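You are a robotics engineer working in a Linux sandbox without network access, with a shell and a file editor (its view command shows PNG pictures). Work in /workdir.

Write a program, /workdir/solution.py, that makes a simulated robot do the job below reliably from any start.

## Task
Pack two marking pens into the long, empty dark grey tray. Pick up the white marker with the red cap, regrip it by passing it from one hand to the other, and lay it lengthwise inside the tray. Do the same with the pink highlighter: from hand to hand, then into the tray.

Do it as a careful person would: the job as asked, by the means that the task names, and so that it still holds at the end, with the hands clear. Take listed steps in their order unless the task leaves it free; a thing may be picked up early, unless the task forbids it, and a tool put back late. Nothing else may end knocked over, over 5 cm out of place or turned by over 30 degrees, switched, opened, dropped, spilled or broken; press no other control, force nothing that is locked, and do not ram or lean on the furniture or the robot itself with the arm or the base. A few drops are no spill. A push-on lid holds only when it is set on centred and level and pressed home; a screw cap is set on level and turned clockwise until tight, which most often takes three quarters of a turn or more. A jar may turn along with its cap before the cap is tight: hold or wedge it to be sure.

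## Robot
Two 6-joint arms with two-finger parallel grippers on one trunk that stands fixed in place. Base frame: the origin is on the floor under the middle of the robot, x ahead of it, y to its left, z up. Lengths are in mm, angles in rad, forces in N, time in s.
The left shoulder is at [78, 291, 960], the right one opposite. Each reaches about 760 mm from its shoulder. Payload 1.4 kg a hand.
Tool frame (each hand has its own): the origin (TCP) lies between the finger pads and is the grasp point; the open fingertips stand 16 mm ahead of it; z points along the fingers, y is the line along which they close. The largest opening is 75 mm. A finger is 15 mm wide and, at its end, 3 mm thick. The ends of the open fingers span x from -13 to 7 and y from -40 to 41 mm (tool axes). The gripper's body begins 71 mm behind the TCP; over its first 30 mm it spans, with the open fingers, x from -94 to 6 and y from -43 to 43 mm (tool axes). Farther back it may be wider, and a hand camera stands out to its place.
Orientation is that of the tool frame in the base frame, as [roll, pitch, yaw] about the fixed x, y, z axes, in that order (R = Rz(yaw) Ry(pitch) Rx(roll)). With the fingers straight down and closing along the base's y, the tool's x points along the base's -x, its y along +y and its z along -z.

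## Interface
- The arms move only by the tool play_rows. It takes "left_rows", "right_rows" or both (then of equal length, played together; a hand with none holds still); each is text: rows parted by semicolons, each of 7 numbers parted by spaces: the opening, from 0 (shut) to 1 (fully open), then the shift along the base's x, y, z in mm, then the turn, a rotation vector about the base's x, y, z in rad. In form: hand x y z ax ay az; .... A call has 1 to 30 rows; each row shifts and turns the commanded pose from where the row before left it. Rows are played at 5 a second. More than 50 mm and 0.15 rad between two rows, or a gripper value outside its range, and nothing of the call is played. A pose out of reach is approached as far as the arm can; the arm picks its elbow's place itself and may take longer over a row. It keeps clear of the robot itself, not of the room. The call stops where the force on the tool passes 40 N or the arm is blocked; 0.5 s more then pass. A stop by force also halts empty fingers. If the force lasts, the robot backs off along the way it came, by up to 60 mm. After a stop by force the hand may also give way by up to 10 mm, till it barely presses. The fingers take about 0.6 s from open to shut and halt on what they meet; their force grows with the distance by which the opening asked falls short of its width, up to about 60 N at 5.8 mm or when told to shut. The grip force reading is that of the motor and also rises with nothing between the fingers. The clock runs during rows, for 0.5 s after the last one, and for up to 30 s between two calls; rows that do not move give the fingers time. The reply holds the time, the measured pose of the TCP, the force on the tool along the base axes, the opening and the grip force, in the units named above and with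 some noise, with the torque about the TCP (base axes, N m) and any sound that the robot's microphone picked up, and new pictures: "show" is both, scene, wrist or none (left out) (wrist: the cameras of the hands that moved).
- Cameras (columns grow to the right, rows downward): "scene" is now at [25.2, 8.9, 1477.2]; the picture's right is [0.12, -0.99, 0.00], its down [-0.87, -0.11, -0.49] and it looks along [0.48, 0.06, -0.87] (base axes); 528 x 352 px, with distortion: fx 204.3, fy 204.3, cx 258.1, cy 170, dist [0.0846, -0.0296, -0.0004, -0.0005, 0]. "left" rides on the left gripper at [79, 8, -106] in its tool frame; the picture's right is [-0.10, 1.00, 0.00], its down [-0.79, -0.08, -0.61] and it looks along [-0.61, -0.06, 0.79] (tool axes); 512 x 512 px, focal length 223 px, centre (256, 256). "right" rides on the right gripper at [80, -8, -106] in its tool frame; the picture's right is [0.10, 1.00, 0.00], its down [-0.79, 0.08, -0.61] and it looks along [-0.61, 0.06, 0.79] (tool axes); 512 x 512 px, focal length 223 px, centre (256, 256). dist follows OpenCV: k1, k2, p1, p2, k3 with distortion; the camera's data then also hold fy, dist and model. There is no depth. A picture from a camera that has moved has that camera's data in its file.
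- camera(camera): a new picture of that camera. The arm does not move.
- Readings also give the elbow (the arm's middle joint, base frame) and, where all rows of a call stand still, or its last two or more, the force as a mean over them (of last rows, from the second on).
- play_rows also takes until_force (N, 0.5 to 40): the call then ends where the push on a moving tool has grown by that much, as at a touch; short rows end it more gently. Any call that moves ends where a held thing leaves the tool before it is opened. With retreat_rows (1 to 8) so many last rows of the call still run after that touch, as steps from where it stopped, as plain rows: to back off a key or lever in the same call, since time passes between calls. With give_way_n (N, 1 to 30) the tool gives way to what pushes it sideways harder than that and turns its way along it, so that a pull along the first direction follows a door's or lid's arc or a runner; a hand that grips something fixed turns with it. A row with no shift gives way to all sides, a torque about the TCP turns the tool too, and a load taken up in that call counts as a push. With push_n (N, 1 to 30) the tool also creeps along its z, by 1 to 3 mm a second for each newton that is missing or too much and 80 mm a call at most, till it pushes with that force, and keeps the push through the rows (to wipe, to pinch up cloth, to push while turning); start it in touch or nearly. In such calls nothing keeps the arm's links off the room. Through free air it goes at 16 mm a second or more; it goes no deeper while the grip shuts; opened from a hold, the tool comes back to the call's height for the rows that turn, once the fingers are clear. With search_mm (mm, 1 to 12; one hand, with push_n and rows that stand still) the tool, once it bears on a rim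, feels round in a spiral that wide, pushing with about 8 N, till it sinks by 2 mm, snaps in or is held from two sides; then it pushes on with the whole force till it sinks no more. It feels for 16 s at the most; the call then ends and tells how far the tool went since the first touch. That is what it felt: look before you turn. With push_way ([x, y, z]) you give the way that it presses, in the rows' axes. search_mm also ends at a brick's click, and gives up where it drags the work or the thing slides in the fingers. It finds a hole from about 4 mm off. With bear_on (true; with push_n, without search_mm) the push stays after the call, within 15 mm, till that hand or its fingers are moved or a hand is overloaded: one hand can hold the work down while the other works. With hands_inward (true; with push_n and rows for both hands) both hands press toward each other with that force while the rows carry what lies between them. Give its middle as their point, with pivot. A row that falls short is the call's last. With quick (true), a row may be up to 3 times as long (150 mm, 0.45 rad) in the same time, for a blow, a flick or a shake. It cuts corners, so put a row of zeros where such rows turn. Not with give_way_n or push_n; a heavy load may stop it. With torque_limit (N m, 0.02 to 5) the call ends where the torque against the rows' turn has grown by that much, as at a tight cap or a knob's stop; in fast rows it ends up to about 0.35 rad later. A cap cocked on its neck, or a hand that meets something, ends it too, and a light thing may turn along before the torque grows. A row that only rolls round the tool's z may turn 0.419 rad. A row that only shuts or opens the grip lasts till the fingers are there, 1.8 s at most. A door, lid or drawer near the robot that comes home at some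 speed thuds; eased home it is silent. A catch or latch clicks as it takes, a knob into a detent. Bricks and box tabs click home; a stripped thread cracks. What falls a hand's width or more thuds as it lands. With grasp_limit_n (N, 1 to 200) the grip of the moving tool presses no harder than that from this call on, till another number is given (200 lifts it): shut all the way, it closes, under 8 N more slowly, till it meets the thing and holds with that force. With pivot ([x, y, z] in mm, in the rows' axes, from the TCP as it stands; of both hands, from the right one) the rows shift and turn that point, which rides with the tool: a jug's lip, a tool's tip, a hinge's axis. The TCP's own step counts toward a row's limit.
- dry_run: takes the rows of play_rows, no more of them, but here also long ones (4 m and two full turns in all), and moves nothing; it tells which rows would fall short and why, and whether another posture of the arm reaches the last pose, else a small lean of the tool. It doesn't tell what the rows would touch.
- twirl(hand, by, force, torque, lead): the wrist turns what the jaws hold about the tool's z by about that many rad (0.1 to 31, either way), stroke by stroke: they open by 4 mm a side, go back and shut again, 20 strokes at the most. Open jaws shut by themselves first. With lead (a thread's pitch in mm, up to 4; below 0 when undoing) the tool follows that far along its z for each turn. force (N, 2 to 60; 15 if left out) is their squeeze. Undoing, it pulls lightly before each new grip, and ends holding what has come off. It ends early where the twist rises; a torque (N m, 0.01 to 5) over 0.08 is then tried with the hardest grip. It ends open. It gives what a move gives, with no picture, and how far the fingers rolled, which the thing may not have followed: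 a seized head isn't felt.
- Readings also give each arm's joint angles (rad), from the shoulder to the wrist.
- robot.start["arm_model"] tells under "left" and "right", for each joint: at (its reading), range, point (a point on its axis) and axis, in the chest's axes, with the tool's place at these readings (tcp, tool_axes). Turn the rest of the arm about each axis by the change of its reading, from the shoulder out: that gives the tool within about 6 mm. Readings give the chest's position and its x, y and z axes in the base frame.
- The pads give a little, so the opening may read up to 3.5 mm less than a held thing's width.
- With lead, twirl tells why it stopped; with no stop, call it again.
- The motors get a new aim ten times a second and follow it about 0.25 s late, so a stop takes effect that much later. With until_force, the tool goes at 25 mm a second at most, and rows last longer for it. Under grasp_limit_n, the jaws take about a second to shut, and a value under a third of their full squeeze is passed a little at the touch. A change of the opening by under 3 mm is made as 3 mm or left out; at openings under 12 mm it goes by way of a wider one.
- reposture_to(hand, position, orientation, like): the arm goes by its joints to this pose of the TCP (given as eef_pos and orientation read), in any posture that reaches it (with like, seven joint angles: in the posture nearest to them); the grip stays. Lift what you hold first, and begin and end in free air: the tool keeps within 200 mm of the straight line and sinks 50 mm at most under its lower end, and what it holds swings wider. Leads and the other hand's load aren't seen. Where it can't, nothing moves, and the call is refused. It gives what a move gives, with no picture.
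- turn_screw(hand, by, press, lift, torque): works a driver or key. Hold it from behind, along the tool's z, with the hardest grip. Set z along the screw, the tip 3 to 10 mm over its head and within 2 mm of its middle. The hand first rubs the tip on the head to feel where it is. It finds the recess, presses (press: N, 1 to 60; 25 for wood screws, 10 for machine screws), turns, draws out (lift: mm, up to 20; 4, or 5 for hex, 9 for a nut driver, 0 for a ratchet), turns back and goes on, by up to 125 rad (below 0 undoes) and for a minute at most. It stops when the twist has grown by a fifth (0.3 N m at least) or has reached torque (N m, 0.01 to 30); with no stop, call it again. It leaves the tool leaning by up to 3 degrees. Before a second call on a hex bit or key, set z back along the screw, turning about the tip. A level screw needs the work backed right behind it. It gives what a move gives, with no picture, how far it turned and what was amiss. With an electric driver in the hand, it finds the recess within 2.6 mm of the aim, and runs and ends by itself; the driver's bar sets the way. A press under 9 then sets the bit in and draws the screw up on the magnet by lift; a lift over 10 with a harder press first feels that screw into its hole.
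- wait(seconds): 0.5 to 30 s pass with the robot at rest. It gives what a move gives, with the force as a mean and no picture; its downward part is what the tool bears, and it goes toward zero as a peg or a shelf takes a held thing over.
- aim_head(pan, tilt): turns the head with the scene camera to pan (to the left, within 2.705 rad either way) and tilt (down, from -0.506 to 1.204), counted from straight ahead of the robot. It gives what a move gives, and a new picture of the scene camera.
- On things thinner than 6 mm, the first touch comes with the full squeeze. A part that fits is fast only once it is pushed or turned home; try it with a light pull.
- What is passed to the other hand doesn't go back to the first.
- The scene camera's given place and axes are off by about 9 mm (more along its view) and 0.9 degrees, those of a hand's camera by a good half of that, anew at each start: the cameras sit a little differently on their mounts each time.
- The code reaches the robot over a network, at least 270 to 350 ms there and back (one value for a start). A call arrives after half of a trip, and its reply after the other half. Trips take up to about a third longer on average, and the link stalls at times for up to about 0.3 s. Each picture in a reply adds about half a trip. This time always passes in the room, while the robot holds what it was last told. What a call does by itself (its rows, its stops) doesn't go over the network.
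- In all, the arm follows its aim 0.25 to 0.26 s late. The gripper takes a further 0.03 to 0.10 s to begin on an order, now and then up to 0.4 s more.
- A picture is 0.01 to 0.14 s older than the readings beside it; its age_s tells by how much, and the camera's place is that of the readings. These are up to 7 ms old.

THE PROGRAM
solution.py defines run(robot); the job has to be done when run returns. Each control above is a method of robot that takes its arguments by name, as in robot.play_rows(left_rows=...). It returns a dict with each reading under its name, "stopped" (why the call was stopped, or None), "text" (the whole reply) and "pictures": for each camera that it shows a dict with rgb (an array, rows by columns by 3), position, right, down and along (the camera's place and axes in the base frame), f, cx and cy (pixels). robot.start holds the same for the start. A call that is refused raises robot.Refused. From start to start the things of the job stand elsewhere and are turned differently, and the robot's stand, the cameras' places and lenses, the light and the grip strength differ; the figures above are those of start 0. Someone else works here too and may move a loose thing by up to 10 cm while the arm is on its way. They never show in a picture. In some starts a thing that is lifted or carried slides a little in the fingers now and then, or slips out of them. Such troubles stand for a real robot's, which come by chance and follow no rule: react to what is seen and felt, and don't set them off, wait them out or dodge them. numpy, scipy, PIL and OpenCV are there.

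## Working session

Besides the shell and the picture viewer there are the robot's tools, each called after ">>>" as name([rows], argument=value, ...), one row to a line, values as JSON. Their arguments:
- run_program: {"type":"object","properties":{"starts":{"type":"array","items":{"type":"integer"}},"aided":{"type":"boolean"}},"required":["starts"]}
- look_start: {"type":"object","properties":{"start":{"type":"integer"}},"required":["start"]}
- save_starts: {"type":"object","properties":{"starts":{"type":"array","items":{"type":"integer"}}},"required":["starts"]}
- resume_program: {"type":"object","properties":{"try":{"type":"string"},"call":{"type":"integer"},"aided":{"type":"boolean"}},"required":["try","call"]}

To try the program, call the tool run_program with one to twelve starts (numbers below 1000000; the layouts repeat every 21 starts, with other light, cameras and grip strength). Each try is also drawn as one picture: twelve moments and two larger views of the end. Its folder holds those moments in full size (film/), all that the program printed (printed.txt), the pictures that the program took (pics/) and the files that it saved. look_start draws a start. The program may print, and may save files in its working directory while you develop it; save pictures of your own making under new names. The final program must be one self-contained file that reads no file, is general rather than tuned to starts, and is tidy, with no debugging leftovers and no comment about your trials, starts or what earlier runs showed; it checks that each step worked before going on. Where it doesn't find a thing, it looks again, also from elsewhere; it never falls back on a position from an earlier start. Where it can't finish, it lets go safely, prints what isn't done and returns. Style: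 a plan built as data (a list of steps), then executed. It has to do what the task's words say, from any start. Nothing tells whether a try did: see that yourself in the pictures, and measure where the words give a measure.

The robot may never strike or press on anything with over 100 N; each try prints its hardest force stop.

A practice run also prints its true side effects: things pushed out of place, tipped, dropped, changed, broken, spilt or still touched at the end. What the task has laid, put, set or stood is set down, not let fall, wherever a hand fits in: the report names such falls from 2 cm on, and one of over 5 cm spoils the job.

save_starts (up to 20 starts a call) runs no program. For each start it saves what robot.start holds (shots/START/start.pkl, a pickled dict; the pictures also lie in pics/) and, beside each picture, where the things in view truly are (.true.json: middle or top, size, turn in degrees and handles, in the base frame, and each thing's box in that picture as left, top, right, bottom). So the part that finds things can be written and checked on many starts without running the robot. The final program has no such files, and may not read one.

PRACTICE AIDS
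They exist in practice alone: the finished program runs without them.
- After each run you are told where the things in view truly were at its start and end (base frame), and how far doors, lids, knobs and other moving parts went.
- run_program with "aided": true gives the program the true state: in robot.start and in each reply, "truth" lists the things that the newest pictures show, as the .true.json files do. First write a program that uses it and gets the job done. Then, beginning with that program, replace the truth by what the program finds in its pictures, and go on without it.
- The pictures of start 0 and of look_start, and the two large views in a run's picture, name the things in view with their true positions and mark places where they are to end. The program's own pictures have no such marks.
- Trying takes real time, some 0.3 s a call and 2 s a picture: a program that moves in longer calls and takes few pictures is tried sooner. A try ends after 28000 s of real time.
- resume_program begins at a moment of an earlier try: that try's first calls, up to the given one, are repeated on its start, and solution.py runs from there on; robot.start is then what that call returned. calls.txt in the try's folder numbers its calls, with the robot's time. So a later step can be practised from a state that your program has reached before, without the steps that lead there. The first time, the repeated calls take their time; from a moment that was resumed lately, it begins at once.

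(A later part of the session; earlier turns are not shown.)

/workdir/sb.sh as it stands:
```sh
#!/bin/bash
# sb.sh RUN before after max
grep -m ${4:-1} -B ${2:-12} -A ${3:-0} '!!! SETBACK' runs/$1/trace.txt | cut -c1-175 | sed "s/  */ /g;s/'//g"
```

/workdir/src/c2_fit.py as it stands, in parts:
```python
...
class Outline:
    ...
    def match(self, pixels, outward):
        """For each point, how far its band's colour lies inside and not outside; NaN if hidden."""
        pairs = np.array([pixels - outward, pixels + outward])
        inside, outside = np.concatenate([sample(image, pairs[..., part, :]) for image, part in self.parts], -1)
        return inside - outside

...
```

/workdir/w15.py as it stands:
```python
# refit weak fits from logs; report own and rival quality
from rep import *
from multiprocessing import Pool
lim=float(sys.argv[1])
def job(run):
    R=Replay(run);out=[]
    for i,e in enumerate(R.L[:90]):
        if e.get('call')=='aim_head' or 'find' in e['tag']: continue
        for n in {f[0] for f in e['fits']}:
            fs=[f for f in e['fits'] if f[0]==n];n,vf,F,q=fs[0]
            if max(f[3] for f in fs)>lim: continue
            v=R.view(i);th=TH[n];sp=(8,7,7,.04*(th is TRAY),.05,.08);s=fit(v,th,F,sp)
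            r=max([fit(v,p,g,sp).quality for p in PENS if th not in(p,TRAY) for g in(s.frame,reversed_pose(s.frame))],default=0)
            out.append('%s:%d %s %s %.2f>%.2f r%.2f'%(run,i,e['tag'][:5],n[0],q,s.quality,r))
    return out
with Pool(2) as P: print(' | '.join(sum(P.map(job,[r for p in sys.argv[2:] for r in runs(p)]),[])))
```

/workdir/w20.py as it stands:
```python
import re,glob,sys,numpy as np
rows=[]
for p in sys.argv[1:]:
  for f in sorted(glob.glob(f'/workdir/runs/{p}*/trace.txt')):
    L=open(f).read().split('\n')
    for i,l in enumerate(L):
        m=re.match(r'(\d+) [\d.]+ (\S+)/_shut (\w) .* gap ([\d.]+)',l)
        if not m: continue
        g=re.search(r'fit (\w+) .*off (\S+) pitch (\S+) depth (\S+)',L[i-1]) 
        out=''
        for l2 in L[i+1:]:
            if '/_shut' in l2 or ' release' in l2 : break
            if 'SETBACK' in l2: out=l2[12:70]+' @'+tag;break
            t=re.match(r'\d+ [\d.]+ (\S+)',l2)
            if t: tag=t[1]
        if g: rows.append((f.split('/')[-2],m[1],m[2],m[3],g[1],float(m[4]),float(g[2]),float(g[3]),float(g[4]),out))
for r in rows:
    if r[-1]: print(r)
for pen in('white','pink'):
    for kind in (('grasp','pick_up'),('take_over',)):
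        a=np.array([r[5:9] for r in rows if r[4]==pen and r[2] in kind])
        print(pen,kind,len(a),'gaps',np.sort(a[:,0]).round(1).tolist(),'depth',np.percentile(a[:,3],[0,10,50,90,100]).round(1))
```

>>> run_program(starts=[1001,1002,1003,1004,1005,1006,1007,1008,1009,1010,1011,1012])

```text
start 1001: the program ran to its end; ended at 196 s after 74 calls; force stops 0; side effects: none; picture: runs/017_start1001/film.png
truly, at the start (base frame, mm): marker pen middle [614.0, -196.0, 759.0], turned -71.0 degrees; craft stick tray middle [508.0, 1.0, 759.0], turned 79.0 degrees; highlighter middle [432.0, 261.0, 758.0], turned -15.0 degrees
truly, at the end (base frame, mm): marker pen middle [529.0, -1.0, 763.0], turned 78.0 degrees; craft stick tray middle [506.0, 2.0, 759.0], turned 77.0 degrees; highlighter middle [494.0, 4.0, 762.0], turned 78.0 degrees; adapter cord middle [655.0, 534.0, 752.0]
truly, parts that move: test button slides from 0 (shut) to 2 (open) mm: -0 at the start, -0 to -0 on the way, -0 at the end; top drawer unit drawer slides from 0 (shut) to 455 (open) mm: 0 at the start, 0 to 0 on the way, 0 at the end
Both pens were passed from hand to hand and lie lengthwise in the tray.

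start 1002: the program ran to its end; ended at 196 s after 75 calls; force stops 0; side effects: none; picture: runs/017_start1002/film.png
truly, at the start (base frame, mm): marker pen middle [565.0, -249.0, 759.0], turned -113.0 degrees; craft stick tray middle [581.0, -50.0, 759.0], turned 172.0 degrees; highlighter middle [495.0, 76.0, 758.0], turned -42.0 degrees
truly, at the end (base frame, mm): marker pen middle [582.0, -88.0, 762.0], turned 173.0 degrees; craft stick tray middle [587.0, -53.0, 759.0], turned 172.0 degrees; highlighter middle [590.0, -34.0, 762.0], turned -8.0 degrees
truly, parts that move: top drawer unit drawer slides from 0 (shut) to 455 (open) mm: 0 at the start, 0 to 0 on the way, 0 at the end; test button slides from 0 (shut) to 2 (open) mm: -0 at the start, -0 to -0 on the way, -0 at the end
Both pens were passed from hand to hand and lie lengthwise in the tray.

start 1003: the program ran to its end; ended at 248 s after 94 calls; force stops 0; side effects: none; picture: runs/017_start1003/film.png
truly, at the start (base frame, mm): marker pen middle [576.0, -203.0, 759.0], turned 134.0 degrees; craft stick tray middle [514.0, -34.0, 759.0], turned 82.0 degrees; highlighter middle [581.0, 191.0, 758.0], turned -157.0 degrees
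truly, at the end (base frame, mm): marker pen middle [478.0, -33.0, 762.0], turned 83.0 degrees; craft stick tray middle [512.0, -31.0, 759.0], turned 82.0 degrees; highlighter middle [537.0, -36.0, 762.0], turned -98.0 degrees; adapter cord middle [655.0, 534.0, 752.0]
truly, parts that move: test button slides from 0 (shut) to 2 (open) mm: -0 at the start, -0 to -0 on the way, -0 at the end; top drawer unit drawer slides from 0 (shut) to 455 (open) mm: 0 at the start, 0 to 0 on the way, 0 at the end
Setback: the pink highlighter has slid in the fingers
Both pens were passed from hand to hand and lie lengthwise in the tray.

start 1004: the program ran to its end; ended at 234 s after 89 calls; force stops 0; side effects: none; picture: runs/017_start1004/film.png
truly, at the start (base frame, mm): marker pen middle [440.0, -194.0, 759.0], turned 60.0 degrees; craft stick tray middle [503.0, -5.0, 759.0], turned -99.0 degrees; highlighter middle [585.0, 193.0, 758.0], turned -84.0 degrees
truly, at the end (base frame, mm): marker pen middle [481.0, -1.0, 762.0], turned -101.0 degrees; craft stick tray middle [498.0, -4.0, 759.0], turned -98.0 degrees; highlighter middle [519.0, -8.0, 762.0], turned 81.0 degrees; adapter cord middle [605.0, 534.0, 752.0]; sponge middle [675.0, -395.0, 766.0]; 9 volt adapter middle [672.0, 345.0, 776.0], turned -90.0 degrees
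truly, parts that move: test button slides from 0 (shut) to 2 (open) mm: -0 at the start, -0 to -0 on the way, -0 at the end; top drawer unit drawer slides from 0 (shut) to 455 (open) mm: 0 at the start, 0 to 0 on the way, 0 at the end; tester needle turns from 0 (shut) to 84 (open) degrees: 0 at the start, 0 to 0 on the way, 0 at the end
Setback: stopped in row 19 (left hand): the held thing left the tool; the commanded pose is now the measured one
Both pens were passed from hand to hand and lie lengthwise in the tray.

start 1005: the program ran to its end; ended at 202 s after 75 calls; force stops 0; side effects: none; picture: runs/017_start1005/film.png
truly, at the start (base frame, mm): marker pen middle [564.0, -260.0, 759.0], turned -99.0 degrees; craft stick tray middle [511.0, -51.0, 759.0], turned 85.0 degrees; highlighter middle [479.0, 226.0, 758.0], turned -11.0 degrees; kitchen scale tare button middle [624.0, -612.0, 769.0], slid to -0.0 (shut 0.0, open 2.0)
truly, at the end (base frame, mm): marker pen middle [491.0, -45.0, 762.0], turned -99.0 degrees; craft stick tray middle [506.0, -49.0, 759.0], turned 85.0 degrees; highlighter middle [531.0, -51.0, 762.0], turned 84.0 degrees; adapter cord middle [605.0, 534.0, 752.0]; sponge middle [675.0, -395.0, 766.0]; 9 volt adapter middle [672.0, 345.0, 776.0], turned -90.0 degrees
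truly, parts that move: kitchen scale tare button slides from 0 (shut) to 2 (open) mm: -0 at the start, -0 to -0 on the way, -0 at the end; test button slides from 0 (shut) to 2 (open) mm: -0 at the start, -0 to -0 on the way, -0 at the end
Both pens were passed from hand to hand and lie lengthwise in the tray.

start 1006: the program ran to its end; ended at 213 s after 81 calls; force stops 0; side effects: none; picture: runs/017_start1006/film.png
truly, at the start (base frame, mm): marker pen middle [514.0, -312.0, 759.0], turned -164.0 degrees; craft stick tray middle [487.0, -92.0, 759.0], turned 164.0 degrees; highlighter middle [543.0, 245.0, 758.0], turned -100.0 degrees
truly, at the end (base frame, mm): marker pen middle [486.0, -103.0, 764.0], turned 166.0 degrees; craft stick tray middle [495.0, -88.0, 759.0], turned 164.0 degrees; highlighter middle [503.0, -72.0, 762.0], turned -16.0 degrees; adapter cord middle [605.0, 534.0, 752.0]; sponge middle [675.0, -395.0, 766.0]; 9 volt adapter middle [672.0, 345.0, 776.0], turned -90.0 degrees
truly, parts that move: test button slides from 0 (shut) to 2 (open) mm: -0 at the start, -0 to -0 on the way, -0 at the end; top drawer unit drawer slides from 0 (shut) to 455 (open) mm: 0 at the start, 0 to 0 on the way, 0 at the end; kitchen scale tare button slides from 0 (shut) to 2 (open) mm: -0 at the start, -0 to -0 on the way, -0 at the end
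Both pens were passed from hand to hand and lie lengthwise in the tray.

start 1007: the program ran to its end; ended at 196 s after 75 calls; force stops 0; side effects: none; picture: runs/017_start1007/film.png
truly, at the start (base frame, mm): marker pen middle [513.0, -327.0, 759.0], turned 105.0 degrees; craft stick tray middle [523.0, -46.0, 759.0], turned 37.0 degrees; highlighter middle [569.0, 187.0, 758.0], turned 168.0 degrees
truly, at the end (base frame, mm): marker pen middle [517.0, -29.0, 764.0], turned -144.0 degrees; craft stick tray middle [524.0, -40.0, 759.0], turned 35.0 degrees; highlighter middle [539.0, -56.0, 762.0], turned -144.0 degrees
truly, parts that move: top drawer unit drawer slides from 0 (shut) to 455 (open) mm: 0 at the start, 0 to 0 on the way, 0 at the end; kitchen scale tare button slides from 0 (shut) to 2 (open) mm: -0 at the start, -0 to -0 on the way, -0 at the end; test button slides from 0 (shut) to 2 (open) mm: -0 at the start, -0 to -0 on the way, -0 at the end
Both pens were passed from hand to hand and lie lengthwise in the tray.

start 1008: the program ran to its end; ended at 196 s after 77 calls; force stops 0; side effects: none; picture: runs/017_start1008/film.png
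truly, at the start (base frame, mm): marker pen middle [588.0, -122.0, 759.0], turned 41.0 degrees; craft stick tray middle [553.0, 31.0, 759.0], turned -31.0 degrees
truly, at the end (base frame, mm): marker pen middle [546.0, 8.0, 763.0], turned -29.0 degrees; craft stick tray middle [562.0, 28.0, 759.0], turned -29.0 degrees; highlighter middle [571.0, 45.0, 762.0], turned -33.0 degrees; adapter cord middle [655.0, 484.0, 752.0]
truly, parts that move: test button slides from 0 (shut) to 2 (open) mm: -0 at the start, -0 to -0 on the way, -0 at the end
Both pens were passed from hand to hand and lie lengthwise in the tray.

start 1009: the program ran to its end; ended at 208 s after 81 calls; force stops 0; side effects: none; picture: runs/017_start1009/film.png
truly, at the start (base frame, mm): marker pen middle [504.0, -264.0, 759.0], turned 61.0 degrees; craft stick tray middle [486.0, -15.0, 759.0], turned 4.0 degrees; highlighter middle [455.0, 134.0, 758.0], turned -117.0 degrees; 9 volt adapter middle [722.0, 295.0, 776.0], turned -90.0 degrees
truly, at the end (base frame, mm): marker pen middle [481.0, 0.0, 762.0], turned 1.0 degrees; craft stick tray middle [487.0, -12.0, 759.0], turned 4.0 degrees; highlighter middle [485.0, -34.0, 762.0], turned -178.0 degrees; adapter cord middle [655.0, 484.0, 752.0]
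truly, parts that move: test button slides from 0 (shut) to 2 (open) mm: -0 at the start, -0 to -0 on the way, -0 at the end; top drawer unit drawer slides from 0 (shut) to 455 (open) mm: 0 at the start, 0 to 0 on the way, 0 at the end
Both pens were passed from hand to hand and lie lengthwise in the tray.

start 1010: the program ran to its end; ended at 215 s after 79 calls; force stops 0; side effects: none; picture: runs/017_start1010/film.png
truly, at the start (base frame, mm): marker pen middle [459.0, -160.0, 759.0], turned -94.0 degrees; craft stick tray middle [523.0, 26.0, 759.0], turned 90.0 degrees; highlighter middle [484.0, 275.0, 758.0], turned 101.0 degrees
truly, at the end (base frame, mm): marker pen middle [489.0, 27.0, 762.0], turned 91.0 degrees; craft stick tray middle [523.0, 28.0, 759.0], turned 90.0 degrees; highlighter middle [542.0, 23.0, 762.0], turned -89.0 degrees; adapter cord middle [655.0, 534.0, 752.0]
truly, parts that move: kitchen scale tare button slides from 0 (shut) to 2 (open) mm: -0 at the start, -0 to -0 on the way, -0 at the end; test button slides from 0 (shut) to 2 (open) mm: -0 at the start, -0 to -0 on the way, -0 at the end; top drawer unit drawer slides from 0 (shut) to 455 (open) mm: 0 at the start, 0 to 0 on the way, 0 at the end; tester needle turns from 0 (shut) to 84 (open) degrees: 0 at the start, 0 to 0 on the way, 0 at the end
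Both pens were passed from hand to hand and lie lengthwise in the tray.

start 1011: the program ran to its end; ended at 201 s after 77 calls; force stops 0; side effects: none; picture: runs/017_start1011/film.png
truly, at the start (base frame, mm): marker pen middle [450.0, -366.0, 759.0], turned 97.0 degrees; craft stick tray middle [450.0, -142.0, 759.0], turned 16.0 degrees; highlighter middle [541.0, 163.0, 758.0], turned -72.0 degrees; AA battery middle [660.0, -280.0, 761.0], turned 0.0 degrees; AA battery middle [660.0, -260.0, 761.0], turned 0.0 degrees; AA battery middle [660.0, -240.0, 761.0], turned 0.0 degrees; AA battery middle [660.0, -220.0, 761.0], turned 0.0 degrees; battery tray middle [660.0, -230.0, 760.0], turned -90.0 degrees; rechargeable AA battery middle [660.0, -200.0, 761.0], turned 0.0 degrees; sponge middle [675.0, -445.0, 766.0]; rechargeable AA battery middle [660.0, -180.0, 761.0], turned 0.0 degrees; pliers middle [707.0, -353.0, 758.0], turned 9.0 degrees; test button middle [666.0, -85.0, 771.0], slid to -0.0 (shut 0.0, open 2.0)
truly, at the end (base frame, mm): marker pen middle [446.0, -117.0, 764.0], turned -163.0 degrees; craft stick tray middle [451.0, -141.0, 759.0], turned 16.0 degrees; highlighter middle [455.0, -157.0, 762.0], turned 16.0 degrees; adapter cord middle [605.0, 484.0, 752.0]; sponge middle [675.0, -445.0, 766.0]
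truly, parts that move: test button slides from 0 (shut) to 2 (open) mm: -0 at the start, -0 to -0 on the way, -0 at the end; kitchen scale tare button slides from 0 (shut) to 2 (open) mm: -0 at the start, -0 to -0 on the way, -0 at the end; top drawer unit drawer slides from 0 (shut) to 455 (open) mm: 0 at the start, 0 to 0 on the way, 0 at the end
Both pens were passed from hand to hand and lie lengthwise in the tray.

start 1012: the program ran to its end; ended at 194 s after 74 calls; force stops 0; side effects: none; picture: runs/017_start1012/film.png
truly, at the start (base frame, mm): marker pen middle [444.0, -241.0, 759.0], turned -6.0 degrees; craft stick tray middle [501.0, 36.0, 759.0], turned -88.0 degrees; highlighter middle [464.0, 226.0, 758.0], turned 11.0 degrees
truly, at the end (base frame, mm): marker pen middle [477.0, 37.0, 762.0], turned -91.0 degrees; craft stick tray middle [497.0, 36.0, 759.0], turned -88.0 degrees; highlighter middle [517.0, 40.0, 762.0], turned 93.0 degrees; adapter cord middle [655.0, 584.0, 752.0]; kitchen scale tare button middle [674.0, -562.0, 769.0], slid to -0.0 (shut 0.0, open 2.0)
truly, parts that move: kitchen scale tare button slides from 0 (shut) to 2 (open) mm: -0 at the start, -0 to -0 on the way, -0 at the end; test button slides from 0 (shut) to 2 (open) mm: -0 at the start, -0 to -0 on the way, -0 at the end; top drawer unit drawer slides from 0 (shut) to 455 (open) mm: 0 at the start, 0 to 0 on the way, 0 at the end
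Both pens were passed from hand to hand and lie lengthwise in the tray.
```

```bash
cd /workdir && ./sb.sh 017_start1004 4 9 3 | cut -c1-175; ./sb.sh 017_start1003 14 1 3 | cut -c1-175; python3 w15.py 0.5 017 | head; python3 w20.py 016 017 | grep "^("
```

```text
51 125.1 lift l [581.9 227.8 827.1] [-86. 10. -20.] F [0.0, 0.8, -2.9] gap 14.5 
 
 fit pink [586.5 190.4 816.3] yaw -86 tilt -1 d [-0. -1.4 0.4] q 0.74 seen 0.50 | off 34 pitch -20 depth 4.4 y 0.4
52 130.7 take_over l [480.3 199. 828.8] [-23. -42. -21.] F [-1.0, 0.5, 0.5] gap 0.0 stopped in row 19 (left hand): the held thing left the tool; the commanded pose is now the
!!! SETBACK stopped in row 19 (left hand): the held thing left the tool; the commanded pose is now the measured one
53 132.1 recover/_back_off l [480.3 198.8 828.8] [-23. -42. -21.] F [0.0, -0.2, 0.2] gap 36.0 
54 134.5 recover/_back_off l [474.2 249. 876.6] [-22. -42. -20.] F [0.1, 0.3, -1.6] gap 36.0 
55 138.8 find/_search_views/_park l [280. 448.8 950.8] [-0. -0. 0.] F [2.9, 1.8, 0.3] gap 74.9 
 56 {pan: 0.0, tilt: 0.95} 
 places pink highlighter 0.80 [442.2 152.8 758.3] yaw -60 tilt 0; 0.43 [419.1 193.1 758.3] yaw -60 tilt 0; 0.41 [476.8 103.8 758.3] yaw 128 tilt 0; (141.0, 700)
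57 146.8 grasp/_close_in l [453.2 134.1 865.5] [-60. -0. -5.] F [-5.1, 3.4, -0.7] gap 74.9 
58 147.8 grasp/_close_in l [453.2 134. 865.5] [-60. -0. -5.] F [-4.6, 2.9, -0.6] gap 74.9 
 
 find pink [437.5 147.8 760.6] yaw -62 tilt 0 d [-4.7 -4.9 2.3] q 0.73 seen 1.00 | off -20 pitch -4 depth -89.1 y -7.0
50 128.5 grasp l [546.7 172.8 770.3] [ 21. 0. -25.] F [-1.6, 0.4, 3.1] gap 35.4 
 
 fit pink [580.5 184.8 763.9] yaw -159 tilt -2 d [ 0.6 0.6 -2.4] q 0.59 seen 1.00 | off 31 pitch -23 depth 7.0 y -1.1
51 130.3 grasp/_shut l [548.7 171.9 770.7] [ 21. -0. -26.] F [0.1, 0.3, 3.0] gap 15.6 
52 132.8 lift/_rise l [546.7 172.7 830.1] [ 21. 0. -25.] F [-0.8, 0.0, -2.1] gap 15.4 
53 133.8 lift l [546.8 172.7 830.3] [ 21. 0. -25.] F [-0.8, 0.6, -2.5] gap 15.4 
 
 fit pink [577. 184.3 830.9] yaw -159 tilt 3 d [-3.2 -1.3 7.1] q 0.17 seen 0.44 | off 26 pitch -28 depth 16.7 y 0.0
 fit pink [566.9 180.4 806.1] yaw -159 tilt 31 d [-14.1 -5.5 -6.7] q 0.64 seen 0.47 | off 19 pitch -56 depth 0.2 y 0.0
54 136.5 lift/_check_grip/_put_back l [553.7 175.7 851.7] [ 21. 0. -35.] F [4.2, -2.2, -0.5] gap 15.4 
55 139.9 lift/_check_grip/_put_back l [575.1 170.6 792.4] [ 21. -3. -40.] F [-0.2, -0.1, 4.9] gap 15.4 
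56 141.8 lift/_check_grip/_put_back/_let_go l [575.3 171. 793.3] [ 21. -3. -40.] F [-4.2, 1.6, 1.4] gap 15.4 
57 143.2 lift/_check_grip/_put_back/_let_go l [566.1 172.8 786.5] [ 21. -2. -38.] F [1.6, -0.8, 0.3] gap 26.4 
58 145.4 lift/_check_grip/_put_back/_let_go/_rise l [565.7 172. 831. ] [ 21. -2. -38.] F [0.9, 0.0, -2.0] gap 26.4 
!!! SETBACK the pink highlighter has slid in the fingers
59 147.7 recover/_back_off l [524.8 158.6 885.6] [ 21. -2. -38.] F [4.9, -1.8, -0.4] gap 26.4 
017_start1002:28 take_ w 0.34>0.34 r0.23 | 017_start1004:60 grasp t 0.16>0.15 r0.00 | 017_start1005:46 grasp w 0.32>0.25 r0.27 | 017_start1006:28 take_ w 0.43>0.42 r0.16 | 017_start1006:30 take_ w 0.42>0.42 r0.24 | 017_start1007:66 lay_i p 0.47>0.47 r0.11 | 017_start1007:68 lay_i p 0.49>0.50 r0.86 | 017_start1008:62 take_ p 0.46>0.46 r0.16 | 017_start1010:64 take_ p 0.49>0.49 r0.16 | 017_start1010:70 lay_i p 0.40>0.40 r0.35 | 017_start1010:72 lay_i p 0.43>0.41 r0.14 | 017_start1011:28 take_ w 0.35>0.32 r0.20 | 017_start1011:30 take_ w 0.38>0.38 r0.14
('016_start112', '49', 'grasp', 'l', 'pink', 14.4, 30.0, -15.0, 0.1, 'stopped in row 8 (left hand): the held thing left the tool @lift/_rise')
('016_start114', '16', 'grasp', 'r', 'white', 19.2, -30.0, -6.0, 6.3, 'stopped in row 6 (right hand): the held thing left the too @lift/_rise')
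('016_start114', '60', 'grasp', 'l', 'pink', 14.7, -31.0, -25.0, 6.7, 'the pink highlighter has slid in the fingers @take_over/_check_grip/_put_back/_let_go/_rise')
('016_start115', '17', 'grasp', 'r', 'white', 18.9, 29.0, -15.0, 10.1, 'stopped in row 1 (right hand): the held thing left the too @lift')
('016_start115', '35', 'grasp', 'r', 'white', 15.7, -31.0, -5.0, 12.7, 'stopped in row 7 (right hand): the held thing left the too @lift/_rise')
('016_start115', '79', 'grasp', 'l', 'pink', 14.9, -28.0, -9.0, 7.6, 'stopped in row 13 (left hand): the held thing left the too @take_over')
('017_start1003', '51', 'grasp', 'l', 'pink', 15.6, 31.0, -23.0, 7.0, 'the pink highlighter has slid in the fingers @lift/_check_grip/_put_back/_let_go/_rise')
('017_start1004', '49', 'grasp', 'l', 'pink', 14.5, 32.0, -20.0, 4.0, 'stopped in row 19 (left hand): the held thing left the too @take_over')
```

>>> run_program(starts=[2000,2001,2002,2003,2004,2005,2006,2007,2008,2023,2025,2026])

```text
start 2000: the program ran to its end; ended at 198 s after 75 calls; force stops 0; side effects: none; picture: runs/018_start2000/film.png
truly, at the start (base frame, mm): marker pen middle [598.0, -241.0, 759.0], turned -87.0 degrees; craft stick tray middle [474.0, -13.0, 759.0], turned 11.0 degrees; highlighter middle [585.0, 195.0, 758.0], turned -5.0 degrees
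truly, at the end (base frame, mm): marker pen middle [467.0, 4.0, 762.0], turned 7.0 degrees; craft stick tray middle [474.0, -11.0, 759.0], turned 11.0 degrees; highlighter middle [479.0, -34.0, 762.0], turned 11.0 degrees; adapter cord middle [655.0, 534.0, 752.0]
truly, parts that move: test button slides from 0 (shut) to 2 (open) mm: -0 at the start, -0 to -0 on the way, -0 at the end; top drawer unit drawer slides from 0 (shut) to 455 (open) mm: 0 at the start, 0 to 0 on the way, 0 at the end
Both pens were passed from hand to hand and lie lengthwise in the tray.

start 2001: the program ran to its end; ended at 205 s after 75 calls; force stops 0; side effects: none; picture: runs/018_start2001/film.png
truly, at the start (base frame, mm): marker pen middle [487.0, -346.0, 759.0], turned 148.0 degrees; craft stick tray middle [483.0, -34.0, 759.0], turned -72.0 degrees; highlighter middle [466.0, 213.0, 758.0], turned -40.0 degrees; target box middle [733.0, 130.0, 851.0], turned -90.0 degrees; battery tester middle [675.0, -85.0, 767.0], turned -90.0 degrees; 9 volt adapter middle [672.0, 295.0, 776.0], turned -90.0 degrees
truly, at the end (base frame, mm): marker pen middle [458.0, -48.0, 763.0], turned 108.0 degrees; craft stick tray middle [479.0, -36.0, 759.0], turned -72.0 degrees; highlighter middle [494.0, -28.0, 762.0], turned -72.0 degrees; adapter cord middle [605.0, 484.0, 752.0]; sponge middle [675.0, -445.0, 766.0]
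truly, parts that move: kitchen scale tare button slides from 0 (shut) to 2 (open) mm: -0 at the start, -0 to -0 on the way, -0 at the end; test button slides from 0 (shut) to 2 (open) mm: -0 at the start, -0 to -0 on the way, -0 at the end; top drawer unit drawer slides from 0 (shut) to 455 (open) mm: 0 at the start, 0 to 0 on the way, 0 at the end; tester needle turns from 0 (shut) to 84 (open) degrees: 0 at the start, 0 to 0 on the way, 0 at the end
Both pens were passed from hand to hand and lie lengthwise in the tray.

start 2002: the program ran to its end; ended at 211 s after 76 calls; force stops 0; side effects: none; picture: runs/018_start2002/film.png
truly, at the start (base frame, mm): marker pen middle [527.0, -291.0, 759.0], turned -79.0 degrees; craft stick tray middle [491.0, -31.0, 759.0], turned -87.0 degrees; highlighter middle [615.0, 116.0, 758.0], turned -100.0 degrees
truly, at the end (base frame, mm): marker pen middle [469.0, -33.0, 762.0], turned -89.0 degrees; craft stick tray middle [488.0, -32.0, 759.0], turned -86.0 degrees; highlighter middle [508.0, -29.0, 762.0], turned -87.0 degrees
truly, parts that move: kitchen scale tare button slides from 0 (shut) to 2 (open) mm: -0 at the start, -0 to -0 on the way, -0 at the end; top drawer unit drawer slides from 0 (shut) to 455 (open) mm: 0 at the start, 0 to 0 on the way, 0 at the end; test button slides from 0 (shut) to 2 (open) mm: -0 at the start, -0 to -0 on the way, -0 at the end
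Both pens were passed from hand to hand and lie lengthwise in the tray.

start 2003: the program ran to its end; ended at 197 s after 77 calls; force stops 0; side effects: none; picture: runs/018_start2003/film.png
truly, at the start (base frame, mm): marker pen middle [519.0, -321.0, 759.0], turned -60.0 degrees; craft stick tray middle [478.0, -4.0, 759.0], turned -115.0 degrees; highlighter middle [477.0, 162.0, 758.0], turned 11.0 degrees; test button middle [666.0, -35.0, 771.0], slid to -0.0 (shut 0.0, open 2.0); battery tester middle [675.0, -35.0, 767.0], turned -90.0 degrees; target box middle [733.0, 180.0, 851.0], turned -90.0 degrees
truly, at the end (base frame, mm): marker pen middle [457.0, 5.0, 762.0], turned 68.0 degrees; craft stick tray middle [475.0, -1.0, 759.0], turned -116.0 degrees; highlighter middle [495.0, -13.0, 762.0], turned 63.0 degrees; adapter cord middle [605.0, 534.0, 752.0]; sponge middle [675.0, -395.0, 766.0]; 9 volt adapter middle [672.0, 345.0, 776.0], turned -90.0 degrees
truly, parts that move: test button slides from 0 (shut) to 2 (open) mm: -0 at the start, -0 to -0 on the way, -0 at the end; kitchen scale tare button slides from 0 (shut) to 2 (open) mm: -0 at the start, -0 to -0 on the way, -0 at the end; top drawer unit drawer slides from 0 (shut) to 455 (open) mm: 0 at the start, 0 to 0 on the way, 0 at the end
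Both pens were passed from hand to hand and lie lengthwise in the tray.

start 2004: the program ran to its end; ended at 193 s after 75 calls; force stops 0; side effects: none; picture: runs/018_start2004/film.png
truly, at the start (base frame, mm): marker pen middle [525.0, -185.0, 759.0], turned -64.0 degrees; craft stick tray middle [545.0, 28.0, 759.0], turned 159.0 degrees; highlighter middle [587.0, 219.0, 758.0], turned -178.0 degrees
truly, at the end (base frame, mm): marker pen middle [545.0, 10.0, 763.0], turned -25.0 degrees; craft stick tray middle [555.0, 32.0, 759.0], turned 157.0 degrees; highlighter middle [571.0, 42.0, 762.0], turned 158.0 degrees; adapter cord middle [655.0, 584.0, 752.0]
truly, parts that move: kitchen scale tare button slides from 0 (shut) to 2 (open) mm: -0 at the start, -0 to -0 on the way, -0 at the end; test button slides from 0 (shut) to 2 (open) mm: -0 at the start, -0 to -0 on the way, -0 at the end; top drawer unit drawer slides from 0 (shut) to 455 (open) mm: 0 at the start, 0 to 0 on the way, 0 at the end
Both pens were passed from hand to hand and lie lengthwise in the tray.

start 2005: the program ran to its end; ended at 209 s after 77 calls; force stops 0; side effects: none; picture: runs/018_start2005/film.png
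truly, at the start (base frame, mm): marker pen middle [428.0, -199.0, 759.0], turned -108.0 degrees; craft stick tray middle [527.0, -11.0, 759.0], turned 69.0 degrees; highlighter middle [511.0, 326.0, 758.0], turned 141.0 degrees
truly, at the end (base frame, mm): marker pen middle [517.0, -4.0, 763.0], turned -107.0 degrees; craft stick tray middle [529.0, -10.0, 759.0], turned 71.0 degrees; highlighter middle [557.0, -15.0, 762.0], turned -111.0 degrees; adapter cord middle [655.0, 584.0, 752.0]
truly, parts that move: kitchen scale tare button slides from 0 (shut) to 2 (open) mm: -0 at the start, -0 to -0 on the way, -0 at the end; test button slides from 0 (shut) to 2 (open) mm: -0 at the start, -0 to -0 on the way, -0 at the end; top drawer unit drawer slides from 0 (shut) to 455 (open) mm: 0 at the start, 0 to 0 on the way, 0 at the end
Both pens were passed from hand to hand and lie lengthwise in the tray.

start 2006: the program ran to its end; ended at 204 s after 77 calls; force stops 0; side effects: none; picture: runs/018_start2006/film.png
truly, at the start (base frame, mm): marker pen middle [505.0, -106.0, 759.0], turned 147.0 degrees; craft stick tray middle [541.0, 52.0, 759.0], turned 76.0 degrees; highlighter middle [545.0, 310.0, 758.0], turned -5.0 degrees; kitchen scale tare button middle [624.0, -562.0, 769.0], slid to -0.0 (shut 0.0, open 2.0); test button middle [666.0, 15.0, 771.0], slid to -0.0 (shut 0.0, open 2.0)
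truly, at the end (base frame, mm): marker pen middle [518.0, 57.0, 764.0], turned -105.0 degrees; craft stick tray middle [535.0, 55.0, 759.0], turned 77.0 degrees; highlighter middle [561.0, 54.0, 762.0], turned 77.0 degrees; adapter cord middle [605.0, 584.0, 752.0]; 9 volt adapter middle [672.0, 395.0, 776.0], turned -90.0 degrees; sponge middle [675.0, -345.0, 766.0]
truly, parts that move: kitchen scale tare button slides from 0 (shut) to 2 (open) mm: -0 at the start, -0 to -0 on the way, -0 at the end; test button slides from 0 (shut) to 2 (open) mm: -0 at the start, -0 to -0 on the way, -0 at the end; tester needle turns from 0 (shut) to 84 (open) degrees: 0 at the start, 0 to 0 on the way, 0 at the end
Both pens were passed from hand to hand and lie lengthwise in the tray.

start 2007: the program ran to its end; ended at 208 s after 78 calls; force stops 0; side effects: none; picture: runs/018_start2007/film.png
truly, at the start (base frame, mm): marker pen middle [452.0, -258.0, 759.0], turned -43.0 degrees; craft stick tray middle [540.0, -57.0, 759.0], turned 84.0 degrees; highlighter middle [566.0, 155.0, 758.0], turned -169.0 degrees
truly, at the end (base frame, mm): marker pen middle [520.0, -55.0, 762.0], turned -100.0 degrees; craft stick tray middle [537.0, -55.0, 759.0], turned 84.0 degrees; highlighter middle [562.0, -53.0, 762.0], turned -96.0 degrees; adapter cord middle [655.0, 484.0, 752.0]
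truly, parts that move: test button slides from 0 (shut) to 2 (open) mm: -0 at the start, -0 to -0 on the way, -0 at the end; top drawer unit drawer slides from 0 (shut) to 455 (open) mm: 0 at the start, 0 to 0 on the way, 0 at the end; tester needle turns from 0 (shut) to 84 (open) degrees: 0 at the start, 0 to 0 on the way, 0 at the end
Both pens were passed from hand to hand and lie lengthwise in the tray.

start 2008: the program ran to its end; ended at 213 s after 77 calls; force stops 0; side effects: none; picture: runs/018_start2008/film.png
truly, at the start (base frame, mm): marker pen middle [485.0, -226.0, 759.0], turned 41.0 degrees; craft stick tray middle [466.0, -54.0, 759.0], turned 92.0 degrees; highlighter middle [466.0, 133.0, 758.0], turned 160.0 degrees; rechargeable AA battery middle [660.0, -200.0, 761.0], turned 0.0 degrees; rechargeable AA battery middle [660.0, -180.0, 761.0], turned 0.0 degrees; AA battery middle [660.0, -220.0, 761.0], turned 0.0 degrees; AA battery middle [660.0, -240.0, 761.0], turned 0.0 degrees; battery tray middle [660.0, -230.0, 760.0], turned -90.0 degrees; AA battery middle [660.0, -260.0, 761.0], turned 0.0 degrees; AA battery middle [660.0, -280.0, 761.0], turned 0.0 degrees; test button middle [666.0, -85.0, 771.0], slid to -0.0 (shut 0.0, open 2.0); battery tester middle [675.0, -85.0, 767.0], turned -90.0 degrees; pliers middle [707.0, -353.0, 758.0], turned 9.0 degrees; 9 volt adapter middle [672.0, 295.0, 776.0], turned -90.0 degrees; target box middle [733.0, 130.0, 851.0], turned -90.0 degrees
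truly, at the end (base frame, mm): marker pen middle [446.0, -54.0, 762.0], turned -83.0 degrees; craft stick tray middle [465.0, -55.0, 759.0], turned 93.0 degrees; highlighter middle [481.0, -49.0, 762.0], turned 91.0 degrees; adapter cord middle [605.0, 484.0, 752.0]; sponge middle [675.0, -445.0, 766.0]
truly, parts that move: test button slides from 0 (shut) to 2 (open) mm: -0 at the start, -0 to -0 on the way, -0 at the end; top drawer unit drawer slides from 0 (shut) to 455 (open) mm: 0 at the start, 0 to 0 on the way, 0 at the end; tester needle turns from 0 (shut) to 84 (open) degrees: 0 at the start, 0 to 0 on the way, 0 at the end
Both pens were passed from hand to hand and lie lengthwise in the tray.

start 2023: the program ran to its end; ended at 205 s after 76 calls; force stops 0; side effects: none; picture: runs/018_start2023/film.png
truly, at the start (base frame, mm): marker pen middle [527.0, -291.0, 759.0], turned -79.0 degrees; craft stick tray middle [491.0, -31.0, 759.0], turned -87.0 degrees; highlighter middle [615.0, 116.0, 758.0], turned -100.0 degrees
truly, at the end (base frame, mm): marker pen middle [460.0, -30.0, 763.0], turned -90.0 degrees; craft stick tray middle [483.0, -32.0, 759.0], turned -87.0 degrees; highlighter middle [505.0, -30.0, 762.0], turned 94.0 degrees
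truly, parts that move: top drawer unit drawer slides from 0 (shut) to 455 (open) mm: 0 at the start, 0 to 0 on the way, 0 at the end; test button slides from 0 (shut) to 2 (open) mm: -0 at the start, -0 to -0 on the way, -0 at the end
Both pens were passed from hand to hand and lie lengthwise in the tray.

start 2025: the program ran to its end; ended at 201 s after 74 calls; force stops 0; side effects: none; picture: runs/018_start2025/film.png
truly, at the start (base frame, mm): marker pen middle [525.0, -185.0, 759.0], turned -64.0 degrees; craft stick tray middle [545.0, 28.0, 759.0], turned 159.0 degrees; highlighter middle [587.0, 219.0, 758.0], turned -178.0 degrees
truly, at the end (base frame, mm): marker pen middle [540.0, 1.0, 763.0], turned -23.0 degrees; craft stick tray middle [550.0, 31.0, 759.0], turned 159.0 degrees; highlighter middle [558.0, 48.0, 762.0], turned 158.0 degrees; adapter cord middle [655.0, 584.0, 752.0]
truly, parts that move: kitchen scale tare button slides from 0 (shut) to 2 (open) mm: -0 at the start, -0 to -0 on the way, -0 at the end; test button slides from 0 (shut) to 2 (open) mm: -0 at the start, -0 to -0 on the way, -0 at the end; top drawer unit drawer slides from 0 (shut) to 455 (open) mm: 0 at the start, 0 to 0 on the way, 0 at the end
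Both pens were passed from hand to hand and lie lengthwise in the tray.

start 2026: the program ran to its end; ended at 207 s after 74 calls; force stops 0; side effects: none; picture: runs/018_start2026/film.png
truly, at the start (base frame, mm): marker pen middle [428.0, -199.0, 759.0], turned -108.0 degrees; craft stick tray middle [527.0, -11.0, 759.0], turned 69.0 degrees; highlighter middle [511.0, 326.0, 758.0], turned 141.0 degrees
truly, at the end (base frame, mm): marker pen middle [508.0, -4.0, 764.0], turned -110.0 degrees; craft stick tray middle [529.0, -13.0, 759.0], turned 67.0 degrees; highlighter middle [544.0, -23.0, 762.0], turned -112.0 degrees; adapter cord middle [655.0, 584.0, 752.0]; kitchen scale tare button middle [674.0, -562.0, 769.0], slid to -0.0 (shut 0.0, open 2.0)
truly, parts that move: kitchen scale tare button slides from 0 (shut) to 2 (open) mm: -0 at the start, -0 to -0 on the way, -0 at the end; test button slides from 0 (shut) to 2 (open) mm: -0 at the start, -0 to -0 on the way, -0 at the end; top drawer unit drawer slides from 0 (shut) to 455 (open) mm: 0 at the start, 0 to 0 on the way, 0 at the end
Both pens were passed from hand to hand and lie lengthwise in the tray.
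```

```bash
cd /workdir && ./sb.sh 016_start112 15 1 1 | cut -c1-175; python3 - <<'EOF'
import re,glob,numpy as np
for f in sorted(glob.glob('/workdir/runs/01[124678]*/trace.txt')):
    L=open(f).read().split('\n')
    for i,l in enumerate(L):
        if re.match(r'\d+ [\d.]+ grasp/_shut',l):
            g=re.search(r'fit (\w+) .*q (\S+) .*off (\S+) pitch (\S+) depth (\S+)',L[i-1]);g2=re.search(r'fit (\w+) .*q (\S+) .*off (\S+) pitch (\S+) depth (\S+)',L[i+4])
            if g and float(g[5])<4.5: print(f.split('/')[-2],g.groups(),g2 and g2.groups()[1:],re.sub(r'\s+',' ',L[i-3]))
EOF
```

```text
 find white [459.5 -21.4 760.9] yaw -88 tilt 1 d [-8.3 5.5 1.1] q 0.85 seen 1.00 | in tray [ 6.1 27.9 3.7] yaw 178 tilt 1
43 115.5 grasp/_close_in l [573.7 94.7 855.3] [-98. 15. -15.] F [-1.6, 0.6, 1.4] gap 74.8 
44 116.6 grasp/_close_in l [573.7 94.8 855.3] [-98. 15. -15.] F [-2.6, 1.6, 1.5] gap 74.8 
 
 find pink [610.7 126.6 752.6] yaw -98 tilt 0 d [ 7.1 28.6 -5.7] q 0.91 seen 1.00 | off -39 pitch -14 depth -91.9 y 5.5
45 120.8 grasp/_close_in l [604.5 160.2 791.8] [-98. 15. -15.] F [-2.9, -0.3, 1.6] gap 35.6 
46 121.9 grasp/_close_in l [604.5 160.2 791.7] [-98. 15. -15.] F [-3.5, 0.5, 1.7] gap 35.6 
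 
 find pink [615.3 121.9 752.8] yaw -98 tilt 1 d [ 4.7 -4.8 -5.5] q 0.78 seen 1.00 | off 33 pitch -14 depth -27.1 y 5.1
47 125.8 grasp l [614.1 155.1 767.1] [-97. 14. -16.] F [-4.5, 0.9, 8.0] gap 35.6 
48 127.0 grasp l [614.1 155.1 767.1] [-97. 14. -16.] F [-5.1, 0.6, 8.0] gap 35.6 
 
 fit pink [616.2 121.9 753.5] yaw -98 tilt 1 d [0.9 0. 0.8] q 0.77 seen 1.00 | off 30 pitch -15 depth 0.1 y 2.9
49 128.8 grasp/_shut l [622.8 152.8 764.5] [-97. 17. -16.] F [-4.2, 0.7, 5.0] gap 14.4 
50 131.4 lift/_rise l [622.4 153. 822.7] [-97. 16. -16.] F [-0.7, 0.7, 0.1] gap 0.0 stopped in row 8 (left hand): the held thing left the tool; the commanded pose is now the
!!! SETBACK stopped in row 8 (left hand): the held thing left the tool; the commanded pose is now the measured one
51 133.0 recover/_back_off l [622.4 152.8 822.8] [-97. 16. -16.] F [-0.7, -0.2, 0.3] gap 36.0 
011_start42 ('white', '0.77', '30', '-30', '3.7') ('0.49', '36', '-33', '7.5') 15 42.5 grasp r [ 564.6 -149.8 763.6] [ 44. -5. -29.] F [-4.4, -1.7, 7.4] gap 40.2 
011_start42 ('white', '0.69', '29', '-36', '3.1') ('0.80', '26', '-37', '3.9') 32 88.6 grasp r [ 576.4 -141.8 762.2] [ 45. -5. -35.] F [-8.4, -2.2, 7.7] gap 40.2 
011_start47 ('white', '0.90', '-28', '-15', '2.9') ('0.92', '-29', '-15', '4.1') 15 43.2 grasp r [ 601.9 -264.2 773.2] [-87. 15. -15.] F [-0.4, -0.9, 6.5] gap 40.0 
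011_start49 ('pink', '0.84', '-32', '-15', '0.1') ('0.92', '-32', '-15', '2.6') 102 268.1 grasp l [608.9 94.1 768.3] [-97. 15. -16.] F [-7.9, 2.3, 5.9] gap 40.0 
011_start9 ('pink', '0.69', '-29', '-30', '4.4') ('0.79', '-30', '-31', '5.7') 47 120.5 grasp l [608.2 218.8 767.8] [ 5. -5. -29.] F [-0.6, 0.7, 5.2] gap 39.6 
012_start49 ('pink', '0.76', '29', '-15', '-0.8') ('0.53', '29', '-16', '3.6') 48 130.9 grasp l [613.6 154.2 767.1] [-97. 14. -17.] F [-1.2, 0.2, 8.2] gap 35.6 
012_start50 ('white', '0.88', '34', '-25', '2.7') ('0.84', '35', '-24', '3.5') 15 40.9 grasp r [ 495. -289.3 763.5] [-56. 5. -23.] F [-4.3, 1.5, 10.0] gap 36.1 
012_start56 ('white', '0.86', '27', '-26', '0.4') ('0.85', '27', '-25', '2.0') 20 55.8 grasp r [618.1 -67.7 778.1] [-61. 20. -28.] F [2.6, 1.1, 6.7] gap 36.3 
012_start59 ('pink', '0.77', '-29', '-20', '3.0') ('0.89', '-30', '-22', '1.1') 61 162.4 grasp l [591.4 168.5 769.7] [-84. 16. -20.] F [-0.1, 0.6, 5.7] gap 36.0 
012_start60 ('white', '0.62', '28', '-30', '2.6') ('0.71', '29', '-31', '5.4') 28 80.5 grasp r [ 561.4 -310. 772.4] [ 76. -15. -31.] F [-3.1, -0.8, 7.2] gap 36.0 
014_start101 ('pink', '0.67', '28', '-21', '2.4') ('0.65', '31', '-20', '1.9') 48 125.8 grasp l [579.5 225.7 768.9] [-86. 15. -19.] F [-6.9, 1.5, 7.4] gap 35.5 
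014_start105 ('white', '0.84', '30', '-25', '3.7') ('0.78', '29', '-26', '5.2') 15 42.1 grasp r [ 564.1 -147.9 764.6] [ 45. -5. -23.] F [-1.5, -0.3, 7.0] gap 36.0 
014_start106 ('white', '0.87', '27', '-16', '4.2') ('0.85', '27', '-16', '5.4') 28 78.1 grasp r [ 498.3 -286.9 770.6] [ 63. 0. -18.] F [-2.6, 0.9, 7.0] gap 35.8 
014_start111 ('white', '0.75', '-29', '-30', '3.0') ('0.72', '-31', '-30', '5.2') 18 52.1 grasp r [ 552.8 -359. 769.1] [-32. 10. -28.] F [-1.9, 0.8, 7.3] gap 35.9 
016_start112 ('pink', '0.77', '30', '-15', '0.1') None 48 127.0 grasp l [614.1 155.1 767.1] [-97. 14. -16.] F [-5.1, 0.6, 8.0] gap 35.6 
016_start112 ('pink', '0.89', '-30', '5', '2.7') ('0.89', '-30', '5', '5.8') 60 162.5 grasp l [631.9 151.3 767.9] [ 85. -15. 8.] F [-1.2, -0.5, 5.0] gap 36.0 
016_start119 ('white', '0.79', '27', '-31', '3.0') ('0.85', '29', '-31', '3.8') 15 40.1 grasp r [ 603.2 -156.1 773.5] [-69. 10. -33.] F [6.4, 3.3, 6.1] gap 36.1 
017_start1001 ('white', '0.81', '28', '-31', '3.5') ('0.84', '30', '-31', '4.5') 15 39.1 grasp r [ 603.1 -154.3 773.5] [-69. 10. -32.] F [4.1, 2.2, 6.5] gap 36.0 
017_start1004 ('pink', '0.74', '32', '-20', '4.0') ('0.74', '34', '-20', '4.4') 48 119.7 grasp l [582.8 227.8 767.9] [-86. 10. -20.] F [-0.8, 0.6, 6.9] gap 35.6 
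017_start1005 ('white', '0.93', '-26', '5', '3.3') ('0.97', '-26', '5', '5.7') 16 41.8 grasp r [ 561.2 -290.2 772.8] [-102. 15. 6.] F [-1.5, -0.7, 6.3] gap 35.9 
017_start1008 ('white', '0.82', '29', '-31', '3.4') ('0.78', '29', '-31', '5.3') 16 40.8 grasp r [ 564.6 -148.8 763.4] [ 44. -5. -28.] F [-6.1, -0.5, 8.5] gap 35.9 
017_start1008 ('pink', '0.66', '29', '-30', '3.1') ('0.69', '29', '-30', '4.4') 50 122.5 grasp l [564.4 215.1 764.6] [ 21. -10. -28.] F [-1.2, 0.4, 8.1] gap 35.9 
018_start2002 ('pink', '0.75', '32', '-15', '0.7') ('0.65', '32', '-15', '3.3') 48 131.6 grasp l [616.5 154.2 767.2] [-96. 15. -18.] F [3.6, -0.3, 6.6] gap 36.1 
018_start2023 ('pink', '0.85', '-28', '-15', '0.5') ('0.92', '-29', '-16', '-0.0') 48 127.2 grasp l [609.2 97.5 767.7] [-97. 15. -16.] F [-9.1, 3.0, 5.2] gap 36.0 
018_start2025 ('pink', '0.62', '-31', '-30', '4.3') ('0.83', '-31', '-30', '5.0') 47 124.3 grasp l [610.6 218.6 767.5] [ 6. -5. -29.] F [-4.9, 0.9, 5.2] gap 35.6 
```

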